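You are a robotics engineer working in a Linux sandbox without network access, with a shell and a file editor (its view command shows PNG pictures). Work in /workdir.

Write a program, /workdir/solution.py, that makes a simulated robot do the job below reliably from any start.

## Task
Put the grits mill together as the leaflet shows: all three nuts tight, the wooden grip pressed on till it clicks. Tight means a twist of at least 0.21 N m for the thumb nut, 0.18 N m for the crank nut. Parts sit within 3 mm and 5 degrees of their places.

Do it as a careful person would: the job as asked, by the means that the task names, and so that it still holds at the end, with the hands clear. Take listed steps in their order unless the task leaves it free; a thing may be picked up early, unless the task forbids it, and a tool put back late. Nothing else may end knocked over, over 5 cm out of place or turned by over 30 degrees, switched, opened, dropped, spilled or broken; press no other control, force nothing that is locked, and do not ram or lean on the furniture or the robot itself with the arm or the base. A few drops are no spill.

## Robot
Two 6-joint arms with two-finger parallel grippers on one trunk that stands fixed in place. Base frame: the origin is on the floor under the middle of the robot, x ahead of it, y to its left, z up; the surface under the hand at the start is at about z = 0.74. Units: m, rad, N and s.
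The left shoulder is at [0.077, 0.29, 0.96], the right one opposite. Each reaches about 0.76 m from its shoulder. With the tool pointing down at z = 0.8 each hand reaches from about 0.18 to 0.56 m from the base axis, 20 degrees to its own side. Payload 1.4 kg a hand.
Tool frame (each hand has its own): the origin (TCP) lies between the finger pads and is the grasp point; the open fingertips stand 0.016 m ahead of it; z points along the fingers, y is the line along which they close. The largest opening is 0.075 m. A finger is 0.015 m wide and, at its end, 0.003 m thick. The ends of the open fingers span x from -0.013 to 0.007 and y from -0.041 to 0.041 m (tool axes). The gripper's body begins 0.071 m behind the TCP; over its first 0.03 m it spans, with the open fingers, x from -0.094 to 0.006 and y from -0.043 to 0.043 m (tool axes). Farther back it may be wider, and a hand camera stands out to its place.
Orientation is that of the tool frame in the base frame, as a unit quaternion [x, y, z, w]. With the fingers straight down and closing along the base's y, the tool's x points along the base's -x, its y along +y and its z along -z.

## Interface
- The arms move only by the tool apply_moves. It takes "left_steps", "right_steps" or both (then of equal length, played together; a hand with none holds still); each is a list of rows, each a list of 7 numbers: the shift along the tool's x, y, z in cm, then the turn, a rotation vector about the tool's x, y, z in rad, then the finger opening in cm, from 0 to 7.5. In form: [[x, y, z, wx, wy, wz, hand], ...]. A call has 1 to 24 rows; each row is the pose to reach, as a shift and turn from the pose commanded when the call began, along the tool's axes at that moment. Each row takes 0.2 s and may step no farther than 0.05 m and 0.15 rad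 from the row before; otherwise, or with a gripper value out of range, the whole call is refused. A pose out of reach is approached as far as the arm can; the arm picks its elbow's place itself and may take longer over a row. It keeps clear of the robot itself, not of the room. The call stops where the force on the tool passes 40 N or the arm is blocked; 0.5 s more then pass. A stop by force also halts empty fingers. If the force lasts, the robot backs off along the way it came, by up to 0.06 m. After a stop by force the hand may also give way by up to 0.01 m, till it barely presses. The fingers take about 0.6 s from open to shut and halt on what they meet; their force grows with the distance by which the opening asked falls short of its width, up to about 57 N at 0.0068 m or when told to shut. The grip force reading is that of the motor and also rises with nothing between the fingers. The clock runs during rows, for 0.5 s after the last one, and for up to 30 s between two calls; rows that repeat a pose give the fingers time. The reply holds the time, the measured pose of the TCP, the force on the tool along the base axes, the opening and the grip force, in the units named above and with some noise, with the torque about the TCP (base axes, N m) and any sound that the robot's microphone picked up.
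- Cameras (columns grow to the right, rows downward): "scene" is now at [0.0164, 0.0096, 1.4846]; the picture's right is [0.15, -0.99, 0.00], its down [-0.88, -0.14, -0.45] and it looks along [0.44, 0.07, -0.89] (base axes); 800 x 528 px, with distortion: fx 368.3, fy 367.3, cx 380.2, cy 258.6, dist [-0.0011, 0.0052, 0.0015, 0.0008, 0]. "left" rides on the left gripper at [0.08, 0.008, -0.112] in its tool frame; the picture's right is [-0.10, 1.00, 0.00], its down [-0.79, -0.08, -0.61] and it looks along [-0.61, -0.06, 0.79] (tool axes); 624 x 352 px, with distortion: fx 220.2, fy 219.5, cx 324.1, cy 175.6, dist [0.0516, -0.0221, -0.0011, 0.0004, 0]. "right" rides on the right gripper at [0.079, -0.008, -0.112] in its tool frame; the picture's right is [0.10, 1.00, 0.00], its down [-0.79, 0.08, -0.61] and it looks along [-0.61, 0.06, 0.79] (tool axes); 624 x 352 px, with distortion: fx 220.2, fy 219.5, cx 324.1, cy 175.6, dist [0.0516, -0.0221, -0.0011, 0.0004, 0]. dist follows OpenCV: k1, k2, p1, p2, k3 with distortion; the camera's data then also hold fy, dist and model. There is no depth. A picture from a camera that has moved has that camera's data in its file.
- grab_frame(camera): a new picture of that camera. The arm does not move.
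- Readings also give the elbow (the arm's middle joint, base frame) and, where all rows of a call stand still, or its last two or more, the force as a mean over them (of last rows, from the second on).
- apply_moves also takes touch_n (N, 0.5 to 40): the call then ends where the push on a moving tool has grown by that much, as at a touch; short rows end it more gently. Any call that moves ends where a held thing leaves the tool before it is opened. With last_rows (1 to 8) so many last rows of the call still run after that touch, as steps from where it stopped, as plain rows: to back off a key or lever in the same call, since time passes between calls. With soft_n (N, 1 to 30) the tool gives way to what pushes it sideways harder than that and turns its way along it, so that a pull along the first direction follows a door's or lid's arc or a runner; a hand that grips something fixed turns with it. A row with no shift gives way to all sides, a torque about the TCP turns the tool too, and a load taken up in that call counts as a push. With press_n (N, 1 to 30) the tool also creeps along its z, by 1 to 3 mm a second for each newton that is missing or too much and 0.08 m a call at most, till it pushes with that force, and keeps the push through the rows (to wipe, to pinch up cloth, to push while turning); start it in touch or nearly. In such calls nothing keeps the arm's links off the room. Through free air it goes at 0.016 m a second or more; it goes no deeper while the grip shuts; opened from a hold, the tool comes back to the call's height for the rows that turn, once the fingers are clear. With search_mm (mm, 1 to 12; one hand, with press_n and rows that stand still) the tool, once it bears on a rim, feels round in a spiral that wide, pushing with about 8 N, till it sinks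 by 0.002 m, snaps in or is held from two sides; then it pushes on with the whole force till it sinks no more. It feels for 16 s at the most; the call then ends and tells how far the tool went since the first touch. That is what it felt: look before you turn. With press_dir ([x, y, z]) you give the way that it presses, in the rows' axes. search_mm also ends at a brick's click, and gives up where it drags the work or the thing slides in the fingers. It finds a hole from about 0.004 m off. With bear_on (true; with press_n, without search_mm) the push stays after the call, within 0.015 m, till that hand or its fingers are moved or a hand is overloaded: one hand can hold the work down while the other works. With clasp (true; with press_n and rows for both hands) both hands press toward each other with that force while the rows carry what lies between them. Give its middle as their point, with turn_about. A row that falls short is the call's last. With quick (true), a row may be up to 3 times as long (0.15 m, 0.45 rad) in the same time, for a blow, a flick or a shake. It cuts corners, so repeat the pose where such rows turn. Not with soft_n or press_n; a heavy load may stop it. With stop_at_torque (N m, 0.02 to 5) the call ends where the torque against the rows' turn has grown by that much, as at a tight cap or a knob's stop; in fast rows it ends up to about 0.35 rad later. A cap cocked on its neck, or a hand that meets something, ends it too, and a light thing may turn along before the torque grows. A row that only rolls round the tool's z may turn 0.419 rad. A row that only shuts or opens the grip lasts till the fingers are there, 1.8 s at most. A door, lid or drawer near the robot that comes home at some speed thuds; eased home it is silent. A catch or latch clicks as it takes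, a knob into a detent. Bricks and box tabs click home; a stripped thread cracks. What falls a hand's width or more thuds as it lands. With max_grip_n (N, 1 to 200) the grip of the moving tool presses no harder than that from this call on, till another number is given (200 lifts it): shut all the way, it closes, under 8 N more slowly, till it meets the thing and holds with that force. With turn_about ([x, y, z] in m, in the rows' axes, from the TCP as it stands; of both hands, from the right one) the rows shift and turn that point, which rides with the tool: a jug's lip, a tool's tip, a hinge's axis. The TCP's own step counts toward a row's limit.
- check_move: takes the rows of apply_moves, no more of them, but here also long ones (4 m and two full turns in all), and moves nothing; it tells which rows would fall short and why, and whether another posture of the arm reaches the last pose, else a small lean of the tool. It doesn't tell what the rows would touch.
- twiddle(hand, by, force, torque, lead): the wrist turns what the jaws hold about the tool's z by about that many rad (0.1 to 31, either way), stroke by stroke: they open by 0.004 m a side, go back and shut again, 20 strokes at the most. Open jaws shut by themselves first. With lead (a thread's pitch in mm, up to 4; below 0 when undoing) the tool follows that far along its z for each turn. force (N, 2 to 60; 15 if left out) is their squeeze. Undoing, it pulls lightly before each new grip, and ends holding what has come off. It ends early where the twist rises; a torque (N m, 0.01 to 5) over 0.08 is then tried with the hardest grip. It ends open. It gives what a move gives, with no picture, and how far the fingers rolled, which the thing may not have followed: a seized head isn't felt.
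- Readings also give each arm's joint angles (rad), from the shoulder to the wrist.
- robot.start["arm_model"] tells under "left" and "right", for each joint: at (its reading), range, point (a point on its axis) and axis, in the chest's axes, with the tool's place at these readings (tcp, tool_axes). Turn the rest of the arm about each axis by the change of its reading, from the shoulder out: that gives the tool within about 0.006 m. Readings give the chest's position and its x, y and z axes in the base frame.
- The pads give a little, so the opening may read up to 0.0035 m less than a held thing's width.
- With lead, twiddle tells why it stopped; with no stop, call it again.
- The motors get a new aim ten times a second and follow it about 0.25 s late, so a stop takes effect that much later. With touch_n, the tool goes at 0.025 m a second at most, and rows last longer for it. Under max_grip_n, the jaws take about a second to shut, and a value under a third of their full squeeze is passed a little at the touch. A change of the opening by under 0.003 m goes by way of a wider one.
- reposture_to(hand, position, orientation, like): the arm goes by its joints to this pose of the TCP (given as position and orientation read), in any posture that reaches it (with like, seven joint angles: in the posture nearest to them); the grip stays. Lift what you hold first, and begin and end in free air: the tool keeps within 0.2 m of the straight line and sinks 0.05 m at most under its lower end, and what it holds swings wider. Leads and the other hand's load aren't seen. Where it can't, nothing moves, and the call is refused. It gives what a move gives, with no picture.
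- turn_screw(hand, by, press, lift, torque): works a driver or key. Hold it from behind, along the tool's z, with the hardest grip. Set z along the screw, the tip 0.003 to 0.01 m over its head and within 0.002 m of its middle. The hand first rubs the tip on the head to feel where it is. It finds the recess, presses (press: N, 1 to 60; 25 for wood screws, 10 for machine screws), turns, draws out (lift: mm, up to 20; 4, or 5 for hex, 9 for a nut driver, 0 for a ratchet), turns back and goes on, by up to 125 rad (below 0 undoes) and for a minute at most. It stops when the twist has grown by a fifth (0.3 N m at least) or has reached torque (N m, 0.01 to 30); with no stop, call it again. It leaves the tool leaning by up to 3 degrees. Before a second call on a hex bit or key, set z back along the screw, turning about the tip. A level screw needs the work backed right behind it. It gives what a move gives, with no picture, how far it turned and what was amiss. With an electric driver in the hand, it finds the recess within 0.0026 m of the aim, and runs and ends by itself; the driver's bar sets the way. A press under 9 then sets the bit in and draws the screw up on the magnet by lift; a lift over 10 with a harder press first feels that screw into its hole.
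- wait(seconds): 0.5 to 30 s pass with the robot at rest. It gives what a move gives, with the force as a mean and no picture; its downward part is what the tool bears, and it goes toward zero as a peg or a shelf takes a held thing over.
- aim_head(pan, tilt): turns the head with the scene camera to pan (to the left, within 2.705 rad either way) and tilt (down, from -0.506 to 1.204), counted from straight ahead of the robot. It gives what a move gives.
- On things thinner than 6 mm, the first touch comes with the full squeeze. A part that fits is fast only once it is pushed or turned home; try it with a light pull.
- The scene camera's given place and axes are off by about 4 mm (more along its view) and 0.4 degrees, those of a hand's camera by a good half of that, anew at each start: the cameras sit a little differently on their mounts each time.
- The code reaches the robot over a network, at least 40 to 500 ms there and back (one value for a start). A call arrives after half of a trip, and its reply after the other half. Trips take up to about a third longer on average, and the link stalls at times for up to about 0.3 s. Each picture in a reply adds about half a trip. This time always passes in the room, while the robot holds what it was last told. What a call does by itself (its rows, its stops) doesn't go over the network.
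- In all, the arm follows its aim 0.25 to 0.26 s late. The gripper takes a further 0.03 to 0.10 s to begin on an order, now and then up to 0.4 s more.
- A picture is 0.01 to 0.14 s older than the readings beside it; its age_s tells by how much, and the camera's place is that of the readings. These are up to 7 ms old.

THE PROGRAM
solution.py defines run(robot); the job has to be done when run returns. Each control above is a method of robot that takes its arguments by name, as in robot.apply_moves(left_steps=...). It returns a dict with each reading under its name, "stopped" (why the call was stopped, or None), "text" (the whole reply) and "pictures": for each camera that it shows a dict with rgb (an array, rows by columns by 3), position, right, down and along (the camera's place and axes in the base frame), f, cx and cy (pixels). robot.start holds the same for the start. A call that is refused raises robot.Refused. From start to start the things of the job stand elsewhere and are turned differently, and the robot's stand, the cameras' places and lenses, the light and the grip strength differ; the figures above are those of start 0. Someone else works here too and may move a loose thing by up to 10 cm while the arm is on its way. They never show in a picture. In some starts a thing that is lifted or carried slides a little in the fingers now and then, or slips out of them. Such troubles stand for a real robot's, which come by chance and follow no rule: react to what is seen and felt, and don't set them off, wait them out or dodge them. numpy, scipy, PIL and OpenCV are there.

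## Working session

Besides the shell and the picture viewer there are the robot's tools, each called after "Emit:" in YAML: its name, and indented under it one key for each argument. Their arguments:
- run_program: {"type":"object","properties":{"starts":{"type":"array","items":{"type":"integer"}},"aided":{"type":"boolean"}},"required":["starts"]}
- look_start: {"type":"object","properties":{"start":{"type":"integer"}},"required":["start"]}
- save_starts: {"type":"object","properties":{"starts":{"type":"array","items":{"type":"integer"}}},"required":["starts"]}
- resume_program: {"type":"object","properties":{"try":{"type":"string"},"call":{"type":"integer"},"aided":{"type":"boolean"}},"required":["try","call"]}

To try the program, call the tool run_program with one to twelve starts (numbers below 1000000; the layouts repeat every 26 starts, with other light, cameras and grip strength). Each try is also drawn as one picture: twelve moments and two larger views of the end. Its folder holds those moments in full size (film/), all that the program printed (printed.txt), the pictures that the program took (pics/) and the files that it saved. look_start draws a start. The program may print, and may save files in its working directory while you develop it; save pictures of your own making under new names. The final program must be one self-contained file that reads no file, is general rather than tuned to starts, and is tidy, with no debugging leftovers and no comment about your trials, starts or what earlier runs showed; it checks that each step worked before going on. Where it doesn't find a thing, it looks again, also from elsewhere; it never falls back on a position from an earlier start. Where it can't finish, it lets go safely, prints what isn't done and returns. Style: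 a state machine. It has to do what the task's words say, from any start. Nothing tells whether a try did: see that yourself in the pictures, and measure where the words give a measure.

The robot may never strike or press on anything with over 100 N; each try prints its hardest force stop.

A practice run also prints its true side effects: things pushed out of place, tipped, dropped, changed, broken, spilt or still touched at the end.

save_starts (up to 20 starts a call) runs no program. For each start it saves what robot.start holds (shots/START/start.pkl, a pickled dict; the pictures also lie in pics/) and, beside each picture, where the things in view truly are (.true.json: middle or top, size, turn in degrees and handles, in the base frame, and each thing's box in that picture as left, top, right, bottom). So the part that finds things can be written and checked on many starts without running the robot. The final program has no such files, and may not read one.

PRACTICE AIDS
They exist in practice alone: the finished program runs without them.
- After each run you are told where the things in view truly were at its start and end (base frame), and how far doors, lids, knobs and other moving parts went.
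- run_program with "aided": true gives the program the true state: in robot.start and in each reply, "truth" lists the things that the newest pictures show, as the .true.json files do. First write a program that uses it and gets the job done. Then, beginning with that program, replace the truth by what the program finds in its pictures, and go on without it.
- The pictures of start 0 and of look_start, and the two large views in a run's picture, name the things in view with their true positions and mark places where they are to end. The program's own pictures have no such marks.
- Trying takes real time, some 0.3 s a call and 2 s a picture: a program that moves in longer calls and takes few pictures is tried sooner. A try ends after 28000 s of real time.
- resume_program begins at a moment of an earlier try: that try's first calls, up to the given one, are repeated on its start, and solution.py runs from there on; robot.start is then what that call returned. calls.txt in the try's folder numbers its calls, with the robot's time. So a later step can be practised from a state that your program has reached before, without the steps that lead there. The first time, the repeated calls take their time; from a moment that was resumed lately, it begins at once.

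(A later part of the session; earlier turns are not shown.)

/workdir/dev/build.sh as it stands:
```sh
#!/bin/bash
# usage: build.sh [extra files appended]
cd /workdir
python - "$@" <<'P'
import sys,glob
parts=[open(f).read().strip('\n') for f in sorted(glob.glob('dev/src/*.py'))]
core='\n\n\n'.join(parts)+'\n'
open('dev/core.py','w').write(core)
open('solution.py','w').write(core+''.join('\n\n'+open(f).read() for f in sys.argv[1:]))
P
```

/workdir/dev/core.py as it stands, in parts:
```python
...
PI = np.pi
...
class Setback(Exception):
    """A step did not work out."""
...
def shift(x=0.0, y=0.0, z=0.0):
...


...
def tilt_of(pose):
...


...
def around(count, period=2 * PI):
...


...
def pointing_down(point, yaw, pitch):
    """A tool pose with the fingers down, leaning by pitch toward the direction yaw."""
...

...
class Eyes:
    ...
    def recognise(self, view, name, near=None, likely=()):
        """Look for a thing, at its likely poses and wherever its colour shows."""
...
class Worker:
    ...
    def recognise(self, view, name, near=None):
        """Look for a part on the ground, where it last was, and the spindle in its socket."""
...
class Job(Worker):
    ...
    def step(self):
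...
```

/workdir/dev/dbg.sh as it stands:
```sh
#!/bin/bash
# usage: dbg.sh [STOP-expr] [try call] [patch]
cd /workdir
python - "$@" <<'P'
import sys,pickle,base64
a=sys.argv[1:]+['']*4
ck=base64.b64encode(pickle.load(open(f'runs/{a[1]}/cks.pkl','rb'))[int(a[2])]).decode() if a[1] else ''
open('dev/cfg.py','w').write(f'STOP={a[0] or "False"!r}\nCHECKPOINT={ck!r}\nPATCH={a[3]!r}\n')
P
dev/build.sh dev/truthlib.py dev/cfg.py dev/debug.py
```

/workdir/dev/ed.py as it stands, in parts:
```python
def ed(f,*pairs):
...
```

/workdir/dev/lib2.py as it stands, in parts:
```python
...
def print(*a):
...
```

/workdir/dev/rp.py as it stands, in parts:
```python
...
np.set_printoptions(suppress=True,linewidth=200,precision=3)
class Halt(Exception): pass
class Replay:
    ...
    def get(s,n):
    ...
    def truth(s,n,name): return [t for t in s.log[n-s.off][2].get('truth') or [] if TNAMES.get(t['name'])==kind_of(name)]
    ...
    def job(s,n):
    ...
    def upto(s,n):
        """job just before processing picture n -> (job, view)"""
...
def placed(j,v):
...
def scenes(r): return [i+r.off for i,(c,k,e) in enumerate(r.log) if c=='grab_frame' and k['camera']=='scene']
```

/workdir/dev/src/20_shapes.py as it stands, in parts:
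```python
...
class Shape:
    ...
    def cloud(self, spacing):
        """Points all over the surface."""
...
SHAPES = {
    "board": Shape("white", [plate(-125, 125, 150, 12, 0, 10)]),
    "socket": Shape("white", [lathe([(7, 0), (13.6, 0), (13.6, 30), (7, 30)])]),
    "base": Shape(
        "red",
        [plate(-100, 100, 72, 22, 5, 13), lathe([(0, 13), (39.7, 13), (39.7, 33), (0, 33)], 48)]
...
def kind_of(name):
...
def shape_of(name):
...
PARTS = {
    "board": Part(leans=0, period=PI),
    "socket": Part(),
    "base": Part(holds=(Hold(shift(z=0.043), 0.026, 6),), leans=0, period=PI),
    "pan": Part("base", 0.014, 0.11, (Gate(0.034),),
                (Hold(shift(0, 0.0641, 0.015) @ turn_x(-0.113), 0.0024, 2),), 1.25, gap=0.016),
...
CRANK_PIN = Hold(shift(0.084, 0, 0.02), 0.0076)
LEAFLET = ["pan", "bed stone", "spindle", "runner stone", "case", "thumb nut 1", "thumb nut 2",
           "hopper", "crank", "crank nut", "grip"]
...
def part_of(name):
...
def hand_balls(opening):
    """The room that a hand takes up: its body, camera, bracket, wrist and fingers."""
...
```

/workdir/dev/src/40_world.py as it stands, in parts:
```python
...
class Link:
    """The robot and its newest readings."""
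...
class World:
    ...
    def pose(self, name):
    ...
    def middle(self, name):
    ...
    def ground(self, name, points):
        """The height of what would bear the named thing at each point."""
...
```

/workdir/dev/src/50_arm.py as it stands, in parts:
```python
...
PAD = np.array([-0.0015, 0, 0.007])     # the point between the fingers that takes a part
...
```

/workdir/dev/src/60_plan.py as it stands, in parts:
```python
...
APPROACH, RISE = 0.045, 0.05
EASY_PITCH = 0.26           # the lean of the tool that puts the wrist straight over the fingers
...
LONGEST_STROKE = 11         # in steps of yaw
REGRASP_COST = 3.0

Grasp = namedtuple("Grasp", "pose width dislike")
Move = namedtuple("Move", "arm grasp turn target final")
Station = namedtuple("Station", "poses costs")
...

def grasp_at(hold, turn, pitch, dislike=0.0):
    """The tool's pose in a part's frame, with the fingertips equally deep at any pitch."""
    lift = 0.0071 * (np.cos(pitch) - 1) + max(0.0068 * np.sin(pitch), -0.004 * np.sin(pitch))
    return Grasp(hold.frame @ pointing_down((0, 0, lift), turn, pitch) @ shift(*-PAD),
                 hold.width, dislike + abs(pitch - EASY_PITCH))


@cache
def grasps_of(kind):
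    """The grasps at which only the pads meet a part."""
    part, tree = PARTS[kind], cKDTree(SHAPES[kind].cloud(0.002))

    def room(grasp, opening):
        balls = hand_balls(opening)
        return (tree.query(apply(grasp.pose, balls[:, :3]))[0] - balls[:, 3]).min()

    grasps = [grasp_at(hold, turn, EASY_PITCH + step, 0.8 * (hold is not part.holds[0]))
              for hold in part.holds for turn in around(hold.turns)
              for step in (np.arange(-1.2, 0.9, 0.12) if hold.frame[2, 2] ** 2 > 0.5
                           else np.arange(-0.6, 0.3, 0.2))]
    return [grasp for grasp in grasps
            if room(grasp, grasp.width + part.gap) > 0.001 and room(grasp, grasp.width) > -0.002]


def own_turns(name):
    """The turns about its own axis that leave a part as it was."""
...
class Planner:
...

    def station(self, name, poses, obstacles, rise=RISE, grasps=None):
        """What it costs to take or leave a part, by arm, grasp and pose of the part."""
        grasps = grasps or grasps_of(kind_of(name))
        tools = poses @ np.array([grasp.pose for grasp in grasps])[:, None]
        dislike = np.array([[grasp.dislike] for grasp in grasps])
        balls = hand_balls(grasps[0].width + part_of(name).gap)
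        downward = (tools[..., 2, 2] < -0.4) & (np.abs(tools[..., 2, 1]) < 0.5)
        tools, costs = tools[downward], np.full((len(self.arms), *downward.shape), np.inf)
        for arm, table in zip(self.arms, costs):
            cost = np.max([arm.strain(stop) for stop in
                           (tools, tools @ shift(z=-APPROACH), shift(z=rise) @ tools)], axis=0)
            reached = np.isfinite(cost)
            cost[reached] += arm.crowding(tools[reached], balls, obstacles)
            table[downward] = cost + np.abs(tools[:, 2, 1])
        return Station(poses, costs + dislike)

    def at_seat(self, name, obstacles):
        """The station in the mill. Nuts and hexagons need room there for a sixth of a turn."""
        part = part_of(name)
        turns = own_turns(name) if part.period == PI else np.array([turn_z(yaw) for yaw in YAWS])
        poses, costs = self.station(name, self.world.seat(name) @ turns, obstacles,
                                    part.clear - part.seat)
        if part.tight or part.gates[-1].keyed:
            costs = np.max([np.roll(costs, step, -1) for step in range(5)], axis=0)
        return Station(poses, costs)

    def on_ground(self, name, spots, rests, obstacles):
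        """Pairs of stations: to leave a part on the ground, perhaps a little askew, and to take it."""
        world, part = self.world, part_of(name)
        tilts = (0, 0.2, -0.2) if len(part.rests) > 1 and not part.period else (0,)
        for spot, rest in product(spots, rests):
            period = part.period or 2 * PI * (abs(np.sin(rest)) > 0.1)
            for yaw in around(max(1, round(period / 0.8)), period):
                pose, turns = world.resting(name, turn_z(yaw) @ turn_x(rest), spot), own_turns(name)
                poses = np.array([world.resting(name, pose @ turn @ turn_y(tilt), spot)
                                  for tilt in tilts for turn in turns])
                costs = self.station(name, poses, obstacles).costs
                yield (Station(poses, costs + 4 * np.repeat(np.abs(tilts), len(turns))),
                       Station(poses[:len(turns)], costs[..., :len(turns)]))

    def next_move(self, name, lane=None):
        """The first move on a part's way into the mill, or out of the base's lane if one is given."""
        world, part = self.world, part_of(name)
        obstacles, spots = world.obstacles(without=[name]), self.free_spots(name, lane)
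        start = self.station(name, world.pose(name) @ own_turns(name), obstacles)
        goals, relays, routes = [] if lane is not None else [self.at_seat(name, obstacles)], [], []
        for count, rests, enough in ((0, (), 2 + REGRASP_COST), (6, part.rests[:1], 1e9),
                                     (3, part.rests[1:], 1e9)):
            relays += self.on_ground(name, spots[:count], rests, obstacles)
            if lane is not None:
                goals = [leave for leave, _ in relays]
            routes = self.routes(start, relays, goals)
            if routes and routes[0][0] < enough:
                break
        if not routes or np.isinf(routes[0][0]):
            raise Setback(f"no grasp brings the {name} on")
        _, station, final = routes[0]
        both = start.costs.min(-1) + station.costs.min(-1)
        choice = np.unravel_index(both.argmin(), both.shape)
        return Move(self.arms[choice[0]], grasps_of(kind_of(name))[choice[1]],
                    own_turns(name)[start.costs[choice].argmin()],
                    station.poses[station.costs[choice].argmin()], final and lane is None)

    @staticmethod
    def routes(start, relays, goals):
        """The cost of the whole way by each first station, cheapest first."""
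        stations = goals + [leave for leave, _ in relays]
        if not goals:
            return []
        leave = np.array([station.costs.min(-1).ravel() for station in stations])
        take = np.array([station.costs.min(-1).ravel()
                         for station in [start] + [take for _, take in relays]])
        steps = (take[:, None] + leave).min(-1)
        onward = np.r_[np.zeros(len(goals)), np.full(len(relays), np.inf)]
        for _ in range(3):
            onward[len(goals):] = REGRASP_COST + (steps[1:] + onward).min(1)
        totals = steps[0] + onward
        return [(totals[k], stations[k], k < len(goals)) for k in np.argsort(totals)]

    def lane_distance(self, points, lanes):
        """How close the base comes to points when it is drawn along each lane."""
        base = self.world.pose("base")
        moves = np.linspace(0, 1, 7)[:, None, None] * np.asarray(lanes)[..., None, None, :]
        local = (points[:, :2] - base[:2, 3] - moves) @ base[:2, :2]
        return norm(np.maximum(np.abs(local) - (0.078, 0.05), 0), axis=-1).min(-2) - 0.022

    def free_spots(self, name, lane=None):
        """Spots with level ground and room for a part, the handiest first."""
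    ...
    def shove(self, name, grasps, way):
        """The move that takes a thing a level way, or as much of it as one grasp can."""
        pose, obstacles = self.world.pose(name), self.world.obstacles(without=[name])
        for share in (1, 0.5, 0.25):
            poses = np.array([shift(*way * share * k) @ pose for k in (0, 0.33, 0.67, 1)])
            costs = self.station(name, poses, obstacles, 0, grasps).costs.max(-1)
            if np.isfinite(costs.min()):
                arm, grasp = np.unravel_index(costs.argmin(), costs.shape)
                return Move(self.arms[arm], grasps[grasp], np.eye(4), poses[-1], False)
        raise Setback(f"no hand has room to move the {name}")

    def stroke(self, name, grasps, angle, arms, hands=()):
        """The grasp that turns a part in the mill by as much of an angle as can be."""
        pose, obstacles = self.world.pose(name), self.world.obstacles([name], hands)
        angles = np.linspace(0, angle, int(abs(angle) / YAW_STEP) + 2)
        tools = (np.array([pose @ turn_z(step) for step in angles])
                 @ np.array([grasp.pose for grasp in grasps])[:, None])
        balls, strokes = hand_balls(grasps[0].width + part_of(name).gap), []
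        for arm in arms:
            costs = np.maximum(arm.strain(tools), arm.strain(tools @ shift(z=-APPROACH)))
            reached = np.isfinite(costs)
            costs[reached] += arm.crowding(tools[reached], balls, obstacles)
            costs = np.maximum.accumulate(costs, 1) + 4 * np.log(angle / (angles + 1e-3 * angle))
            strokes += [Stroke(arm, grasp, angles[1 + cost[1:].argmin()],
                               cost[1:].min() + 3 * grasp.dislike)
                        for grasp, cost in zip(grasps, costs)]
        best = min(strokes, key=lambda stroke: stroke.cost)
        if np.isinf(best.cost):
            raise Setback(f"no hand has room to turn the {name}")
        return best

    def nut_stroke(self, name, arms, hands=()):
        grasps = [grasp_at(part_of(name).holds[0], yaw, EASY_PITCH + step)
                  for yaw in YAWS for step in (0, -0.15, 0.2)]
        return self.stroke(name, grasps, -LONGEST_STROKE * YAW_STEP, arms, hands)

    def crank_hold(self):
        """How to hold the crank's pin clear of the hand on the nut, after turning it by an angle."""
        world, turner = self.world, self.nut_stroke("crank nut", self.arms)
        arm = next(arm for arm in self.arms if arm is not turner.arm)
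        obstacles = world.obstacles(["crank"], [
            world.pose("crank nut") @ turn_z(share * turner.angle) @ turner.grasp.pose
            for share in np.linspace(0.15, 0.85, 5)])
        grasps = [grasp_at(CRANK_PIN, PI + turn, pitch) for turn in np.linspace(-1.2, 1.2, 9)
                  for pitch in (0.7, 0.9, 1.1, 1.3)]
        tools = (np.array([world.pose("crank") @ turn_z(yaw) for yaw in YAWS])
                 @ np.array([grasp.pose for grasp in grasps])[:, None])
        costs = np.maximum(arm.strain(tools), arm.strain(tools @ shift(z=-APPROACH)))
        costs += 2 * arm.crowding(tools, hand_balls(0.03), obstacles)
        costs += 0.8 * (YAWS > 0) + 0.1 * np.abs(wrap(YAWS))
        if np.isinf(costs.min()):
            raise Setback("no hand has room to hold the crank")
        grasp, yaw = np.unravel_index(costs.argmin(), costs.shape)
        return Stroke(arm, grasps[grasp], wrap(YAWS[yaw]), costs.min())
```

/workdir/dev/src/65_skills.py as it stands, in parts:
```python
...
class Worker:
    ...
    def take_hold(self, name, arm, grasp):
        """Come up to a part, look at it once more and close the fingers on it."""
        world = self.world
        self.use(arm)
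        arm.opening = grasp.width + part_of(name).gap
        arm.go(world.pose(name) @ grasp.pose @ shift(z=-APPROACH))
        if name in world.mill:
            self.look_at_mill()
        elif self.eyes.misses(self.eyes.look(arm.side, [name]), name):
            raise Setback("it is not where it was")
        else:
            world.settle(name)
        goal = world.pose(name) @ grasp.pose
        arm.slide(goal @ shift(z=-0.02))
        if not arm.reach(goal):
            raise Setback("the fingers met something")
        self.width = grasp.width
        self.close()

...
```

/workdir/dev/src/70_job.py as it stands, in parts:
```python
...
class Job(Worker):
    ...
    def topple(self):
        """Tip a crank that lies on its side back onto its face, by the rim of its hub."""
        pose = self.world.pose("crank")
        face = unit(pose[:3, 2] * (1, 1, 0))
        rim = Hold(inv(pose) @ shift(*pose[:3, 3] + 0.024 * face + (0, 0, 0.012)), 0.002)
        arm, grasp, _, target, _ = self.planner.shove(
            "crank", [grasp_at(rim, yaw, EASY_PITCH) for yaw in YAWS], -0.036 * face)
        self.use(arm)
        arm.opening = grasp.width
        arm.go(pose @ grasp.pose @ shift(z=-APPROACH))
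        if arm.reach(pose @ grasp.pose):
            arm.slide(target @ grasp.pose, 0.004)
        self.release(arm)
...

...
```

```bash
cd /workdir/dev; sed -n 166,176p src/20_shapes.py; cat ed.py; python - <<'E'
from ed import ed
ed('60_plan.py',
'''Grasp = namedtuple("Grasp", "pose width dislike")
''','''Grasp = namedtuple("Grasp", "pose width opening dislike")
''',
'''REGRASP_COST = 3.0
''','''REGRASP_COST = 3.0
CRAMPED_GAP, CRAMPED_LIFTS = 0.008, (0, 0.003, 0.0055, 0.0075)
''',
'''def grasp_at(hold, turn, pitch, dislike=0.0):
    """The tool's pose in a part's frame, with the fingertips equally deep at any pitch."""
    lift = 0.0071 * (np.cos(pitch) - 1) + max(0.0068 * np.sin(pitch), -0.004 * np.sin(pitch))
    return Grasp(hold.frame @ pointing_down((0, 0, lift), turn, pitch) @ shift(*-PAD),
                 hold.width, dislike + abs(pitch - EASY_PITCH))
''','''def grasp_at(hold, turn, pitch, gap, lift=0.0, dislike=0.0):
    """The tool's pose in a part's frame, with the fingertips equally deep at any pitch."""
    lift += 0.0071 * (np.cos(pitch) - 1) + max(0.0068 * np.sin(pitch), -0.004 * np.sin(pitch))
    return Grasp(hold.frame @ pointing_down((0, 0, lift), turn, pitch) @ shift(*-PAD),
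                 hold.width, hold.width + gap, dislike + abs(pitch - EASY_PITCH))
''',
'''def grasps_of(kind):
    """The grasps at which only the pads meet a part."""
    part, tree = PARTS[kind], cKDTree(SHAPES[kind].cloud(0.002))
''','''def grasps_of(name, cramped=False):
    """The grasps at which only the pads meet a part; cramped ones are narrow and shallow."""
    part, tree = part_of(name), cKDTree(shape_of(name).cloud(0.002))
    gap, lifts = (CRAMPED_GAP, CRAMPED_LIFTS) if cramped else (part.gap, [0])
''',
'''    grasps = [grasp_at(hold, turn, EASY_PITCH + step, 0.8 * (hold is not part.holds[0]))
              for hold in part.holds for turn in around(hold.turns)
''','''    grasps = [grasp_at(hold, turn, EASY_PITCH + step, gap, lift,
                       150 * lift + 0.8 * (hold is not part.holds[0]))
              for hold, lift in product(part.holds, lifts) for turn in around(hold.turns)
''',
'room(grasp, grasp.width + part.gap) > 0.001','room(grasp, grasp.opening) > 0.001',
'''    def station(self, name, poses, obstacles, rise=RISE, grasps=None):
        """What it costs to take or leave a part, by arm, grasp and pose of the part."""
        grasps = grasps or grasps_of(kind_of(name))
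''','''    def station(self, grasps, poses, obstacles, rise=RISE):
        """What it costs to take or leave a part, by arm, grasp and pose of the part."""
''',
'''        balls = hand_balls(grasps[0].width + part_of(name).gap)
        downward''','''        balls = hand_balls(grasps[0].opening)
        downward''',
'''    def at_seat(self, name, obstacles):''','''    def at_seat(self, name, grasps, obstacles):''',
'self.station(name, self.world.seat(name) @ turns','self.station(grasps, self.world.seat(name) @ turns',
'''    def on_ground(self, name, spots, rests, obstacles):
        """Pairs of stations: to leave a part on the ground, perhaps a little askew, and to take it."""''',
'''    def on_ground(self, name, grasps, spots, rests, obstacles):
        """Pairs of stations: to leave a part on the ground, perhaps askew, and to take it again."""''',
'costs = self.station(name, poses, obstacles).costs','costs = self.station(grasps, poses, obstacles).costs',
'self.station(name, poses, obstacles, 0, grasps)','self.station(grasps, poses, obstacles, 0)',
'balls, strokes = hand_balls(grasps[0].width + part_of(name).gap), []','balls, strokes = hand_balls(grasps[0].opening), []',
'''        grasps = [grasp_at(part_of(name).holds[0], yaw, EASY_PITCH + step)''','''        grasps = [grasp_at(part_of(name).holds[0], yaw, EASY_PITCH + step, part_of(name).gap)''',
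'''grasp_at(CRANK_PIN, PI + turn, pitch) for turn in np.linspace(-1.2, 1.2, 9)
                  for pitch''','''grasp_at(CRANK_PIN, PI + turn, pitch, 0.02) for turn in np.linspace(-1.2, 1.2, 9)
                  for pitch''')
s=open('src/60_plan.py').read()
a=s.index('    def next_move'); b=s.index('    def lane_distance')
s=s[:a]+'''    def next_move(self, name, lane=None):
        """The first move on a part's way into the mill, or out of the base's lane if one is given.

        A part that can only be had with a cramped grasp is first moved into the open.
        """
        world, part = self.world, part_of(name)
        obstacles, spots = world.obstacles(without=[name]), self.free_spots(name, lane)
        for cramped in (False, True):
            grasps, relays = grasps_of(name, cramped), []
            start = self.station(grasps, world.pose(name) @ own_turns(name), obstacles)
            if np.isinf(start.costs.min()):
                continue
            seat = None if cramped or lane is not None else self.at_seat(name, grasps, obstacles)
            for count, rests, enough in ((0, (), 2 + REGRASP_COST), (6, part.rests[:1], np.inf),
                                         (3, part.rests[1:], np.inf)):
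                relays += self.on_ground(name, grasps, spots[:count], rests, obstacles)
                cost, station = self.route(start, relays, seat)
                if cost < enough:
                    both = start.costs.min(-1) + station.costs.min(-1)
                    arm, grasp = np.unravel_index(both.argmin(), both.shape)
                    return Move(self.arms[arm], grasps[grasp],
                                own_turns(name)[start.costs[arm, grasp].argmin()],
                                station.poses[station.costs[arm, grasp].argmin()], station is seat)
        raise Setback(f"no grasp brings the {name} on")

    @staticmethod
    def route(start, relays, seat):
        """The cost and the first station of the cheapest way to the seat, or else to the ground."""
        stations = [leave for leave, _ in relays] + ([seat] if seat else [])
        if not stations:
            return np.inf, None
        leave = np.array([station.costs.min(-1).ravel() for station in stations])
        take = np.array([station.costs.min(-1).ravel()
                         for station in [start] + [take for _, take in relays]])
        steps, onward = (take[:, None] + leave).min(-1), np.zeros(len(stations))
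        if seat:
            onward[:-1] = np.inf
            for _ in range(3):
                onward[:-1] = REGRASP_COST + (steps[1:] + onward).min(1)
        totals = steps[0] + onward
        return totals.min(), stations[totals.argmin()]

'''+s[b:]
open('src/60_plan.py','w').write(s)
ed('65_skills.py','arm.opening = grasp.width + part_of(name).gap','arm.opening = grasp.opening')
ed('70_job.py','grasp_at(rim, yaw, EASY_PITCH) for','grasp_at(rim, yaw, EASY_PITCH, 0) for','arm.opening = grasp.width\n','arm.opening = grasp.opening\n')
E
./build.sh; time OMP_NUM_THREADS=1 python fake.py 1 11 6 12
```

```text
def from_all_sides(top, side, bottom, width):
    """Holds across a small round part, at these heights for a hand from its top, side or bottom."""
    return tuple(Hold(shift(z=z) @ turn_y(angle), width, turns)
                 for z, angle, turns in ((top, 0, 1), (side, PI / 2, 2), (bottom, PI, 1)))


@dataclass(frozen=True)
class Part:
    """What the job needs to know about a part; heights are above the base's feet."""
    host: str = ""              # the part that it goes onto
def ed(f,*pairs):
    p='/workdir/dev/'+(f if '/' in f or f in('debug.py','fake.py') else 'src/'+f); s=open(p).read()
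    for a,b in zip(pairs[::2],pairs[1::2]):
        assert s.count(a)==1,(f,s.count(a),a)
        s=s.replace(a,b)
    open(p,'w').write(s)
1 973s 437c 122p cpu98 crkR104> DRAGr0:10cm[ 0.37 -0.07] panL beeL speL12 rueR12 caeR12 th1R ~r th2R45>(37s) th2R ~r horR crkR crtR ~r H1.0/-2.6 ~r0/-2.1 ~r H1.0/-0.5 ~l12/-0.5 ~r H1.0/0.0 ~r grpR24 OK
11 917s 402c 106p cpu143 panL beeL36 speL rueR60 caeR24 th1L167>(36s) th1L ~r th2R24 ~l horL crkL crtR197>(51s) crtL12 ~l H1.0/-1.3 ~l24/-1.3 ~l H1.0/0.0 ~l0/-2.6 grpL60 OK
6 850s 382c 108p cpu179 panL beeL12 speL rueL12 caeR24 th1R12 ~r th2L48 ~l0/-2.4 horL crkR12 crtR24 ~l H0.8/0.0 ~l grpR80>(112s) grpR80>(27s) grpR84 OK
12 883s 391c 107p cpu66 panL36 beeL36 speL12 rueR36 caeR36 th1R100>(27s) th1L84 ~r0/-2.6 th2R12 ~r0/-2.6 horR48 crkR crtR ~r H1.0/-2.6 ~r0/-2.4 ~r H1.0/0.0 ~r0/-2.2 grpR12 OK
real	4m37.593s
user	8m3.115s
sys	0m1.012s
```

```bash
cd /workdir/dev; ls ../runs | grep ^018 | tr '\n' ' '; cat > t_s.py <<'E'
from rp import *
import glob,os
def one(run):
    r=Replay(run); n=scenes(r)[0]; j=r.job(0); j.link.clicked=False; j.link.reading=r.get(0); out=[]
    core.print=lambda *a:out.append(' '.join(a))
    j.step()
    n=r.n
    for name in ['base']+LEAFLET:
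        ts=r.truth(n,name)
        if name not in j.world.things: out.append(f'{name}:MISSING({len(ts)})'); continue
        c=j.world.middle(name)
        if not ts: out.append(f'{name}:GHOST{c}'); continue
        t=min(ts,key=lambda t:norm(c-t['centre'])); e=norm(c-t['centre'])*1000; dt=np.degrees(tilt_of(j.world.pose(name)))
        if e>15 or abs(dt-t['tilt'])>10: out.append(f"{name}:{e:.0f}mm T{dt:.0f}/{t['tilt']}")
    return run+' '+'; '.join(out)
from multiprocessing import Pool
cv2.setNumThreads(1)
for x in Pool(2).imap(one,sorted(os.path.basename(p) for p in glob.glob('/workdir/runs/'+sys.argv[1]+'*') if os.path.isdir(p))): print(x,flush=True)
E
time OMP_NUM_THREADS=1 python t_s.py 018
```

```text
018_start28 018_start29 018_start30 018_start31 018_start33 018_start34 018_start35 018_start38 018_start41 018_start42 018_start44 018_start46 018_start28 
018_start29 
018_start30 
018_start31 
018_start33 
018_start34 
018_start35 
018_start38 
018_start41 thumb nut 2:2mm T23/42
018_start42 crank nut:5mm T0/180
018_start44 
018_start46 thumb nut 2:3mm T51/18; grip:MISSING(1)
real	1m3.104s
user	2m0.545s
sys	0m2.645s
```

```bash
cd /workdir/dev; cat > t_h.py <<'E'
from rp import *
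import glob,os,re
def one(a):
    run,n,name=a
    try:
        r=Replay(run); j=r.job(n-1); Link.clicked=False
        core.print=lambda *a:None
        j,v=r.upto(n); v=placed(j,v); ok=j.recognise(v,name,j.world.middle(name)); ts=r.truth(n,name); c=j.world.middle(name)
        t=min(ts,key=lambda t:norm(c-t['centre'])) if ts else None
        return f"{run[-3:]} {n} {name} {ok} "+(f"{(c-t['centre'])*1000} T{np.degrees(tilt_of(j.world.pose(name))):.0f}/{t['tilt']}" if t else 'none')
    except Exception as e: return f'{run} {n} {name} {e!r}'
jobs=[]
for p in sorted(glob.glob('/workdir/runs/'+sys.argv[1]+'*/out.txt')):
    seen=Counter()
    for m in re.finditer(r'rec (\d+) [lr] (%s) '%sys.argv[2],open(p).read()):
        seen[m[2]]+=1
        if seen[m[2]]<=2: jobs.append((p.split('/')[-2],int(m[1]),m[2]))
from multiprocessing import Pool
cv2.setNumThreads(1); np.set_printoptions(precision=0)
for x in Pool(2).imap(one,jobs): print(x,flush=True)
E
time OMP_NUM_THREADS=1 python t_h.py 018 'crank nut|grip|hopper'
```

```text
t28 29 hopper True [ 8. -2. -0.] T0/0
t29 28 hopper True [-2.  4.  0.] T0/0
018_start29 550 hopper TypeError("Grasp.__new__() missing 1 required positional argument: 'dislike'")
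018_start29 628 crank nut TypeError("Grasp.__new__() missing 1 required positional argument: 'dislike'")
018_start29 735 grip TypeError("Grasp.__new__() missing 1 required positional argument: 'dislike'")
018_start29 826 grip TypeError("Grasp.__new__() missing 1 required positional argument: 'dislike'")
018_start30 620 hopper TypeError("Grasp.__new__() missing 1 required positional argument: 'dislike'")
018_start30 711 crank nut TypeError("Grasp.__new__() missing 1 required positional argument: 'dislike'")
018_start30 841 grip TypeError("Grasp.__new__() missing 1 required positional argument: 'dislike'")
018_start30 847 grip TypeError("Grasp.__new__() missing 1 required positional argument: 'dislike'")
t31 29 hopper True [ 1. -3. -0.] T0/0
t33 30 crank nut True [9. 4. 1.] T3/0
018_start33 518 hopper TypeError("Grasp.__new__() missing 1 required positional argument: 'dislike'")
018_start33 756 crank nut TypeError("Grasp.__new__() missing 1 required positional argument: 'dislike'")
018_start33 887 grip TypeError("Grasp.__new__() missing 1 required positional argument: 'dislike'")
018_start33 935 grip TypeError("Grasp.__new__() missing 1 required positional argument: 'dislike'")
t34 29 hopper True [-2.  2.  0.] T0/0
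018_start34 50 grip TypeError("Grasp.__new__() missing 1 required positional argument: 'dislike'")
018_start34 540 hopper TypeError("Grasp.__new__() missing 1 required positional argument: 'dislike'")
t35 29 hopper True [ 2.  2. -0.] T0/0
018_start35 67 crank nut TypeError("Grasp.__new__() missing 1 required positional argument: 'dislike'")
018_start35 80 crank nut TypeError("Grasp.__new__() missing 1 required positional argument: 'dislike'")
t42 29 hopper True [-4.  1. -0.] T0/0
018_start42 50 hopper TypeError("Grasp.__new__() missing 1 required positional argument: 'dislike'")
018_start42 610 crank nut TypeError("Grasp.__new__() missing 1 required positional argument: 'dislike'")
018_start42 616 crank nut TypeError("Grasp.__new__() missing 1 required positional argument: 'dislike'")
t44 29 hopper True [-4. -1.  0.] T0/0
018_start44 39 hopper TypeError("Grasp.__new__() missing 1 required positional argument: 'dislike'")
real	0m5.032s
user	0m9.039s
sys	0m0.478s
```

```bash
cd /workdir/dev; sed -i 's/^class Halt(Exception): pass/class Halt(Exception): pass\nGrasp.__new__.__defaults__=(0,)/' rp.py; time OMP_NUM_THREADS=1 python t_h.py 018 'crank nut|grip|thumb nut .'
```

```text
t29 264 thumb nut 1 True [-0.  4.  0.] T0/0
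t29 323 thumb nut 1 True [-0.  4.  0.] T0/0
t29 432 thumb nut 2 True [0. 3. 0.] T0/0
t29 628 crank nut True [-0.  3. -0.] T0/0
t29 735 grip True [1. 3. 1.] T0/0
t29 826 grip True [1. 3. 1.] T1/0
t30 28 thumb nut 1 True [-1.  5.  0.] T0/0
t30 42 thumb nut 2 True [-1.  6.  0.] T0/0
t30 63 thumb nut 1 True [-1.  5.  0.] T0/0
t30 513 thumb nut 2 True [0. 4. 0.] T0/0
t30 711 crank nut True [ 1.  5. -0.] T0/0
t30 841 grip True [0. 4. 1.] T88/85
t30 847 grip True [-0.  5.  1.] T92/85
t33 30 crank nut True [9. 4. 1.] T3/0
t33 288 thumb nut 1 True [11.  0.  0.] T0/0
t33 397 thumb nut 2 True [12.  1.  0.] T0/0
t33 756 crank nut True [11.  1. -0.] T0/0
t33 887 grip True [14. -1.  1.] T1/0
t33 935 grip True [14. -0.  1.] T0/0
t34 50 grip True [-2.  2.  0.] T1/0
t34 274 thumb nut 1 True [-1.  1.  0.] T0/0
t34 380 thumb nut 2 True [-1.  2. -1.] T47/49
t34 397 thumb nut 2 True [-2.  2.  0.] T0/0
t35 67 crank nut True [ 2.  0. -0.] T0/0
t35 80 crank nut True [ 4. -0.  2.] T7/0
t41 45 thumb nut 1 True [2. 2. 0.] T18/16
t42 306 thumb nut 1 True [-3.  0.  1.] T1/0
t42 445 thumb nut 2 True [-3.  1.  1.] T1/0
t42 610 crank nut True [-4. -0.  0.] T178/180
t42 616 crank nut True [-3. -0.  1.] T176/180
t44 368 thumb nut 1 True [-3. -2.  0.] T0/0
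t44 384 thumb nut 1 True [-4. -2.  0.] T0/0
t44 508 thumb nut 2 True [-3. -2.  0.] T51/48
real	0m15.696s
user	0m28.598s
sys	0m1.550s
```

```bash
cd /workdir/dev; ./dbg.sh "sum(job.setbacks.values())>5"; (OMP_NUM_THREADS=1 nice -n 19 python fake.py 0 2 3 5 7 8 9 10 13 14 17 18 19 21 22 23 24 25 > /tmp/fake_all.txt 2>&1 &) 
```

```text
(no output)
```

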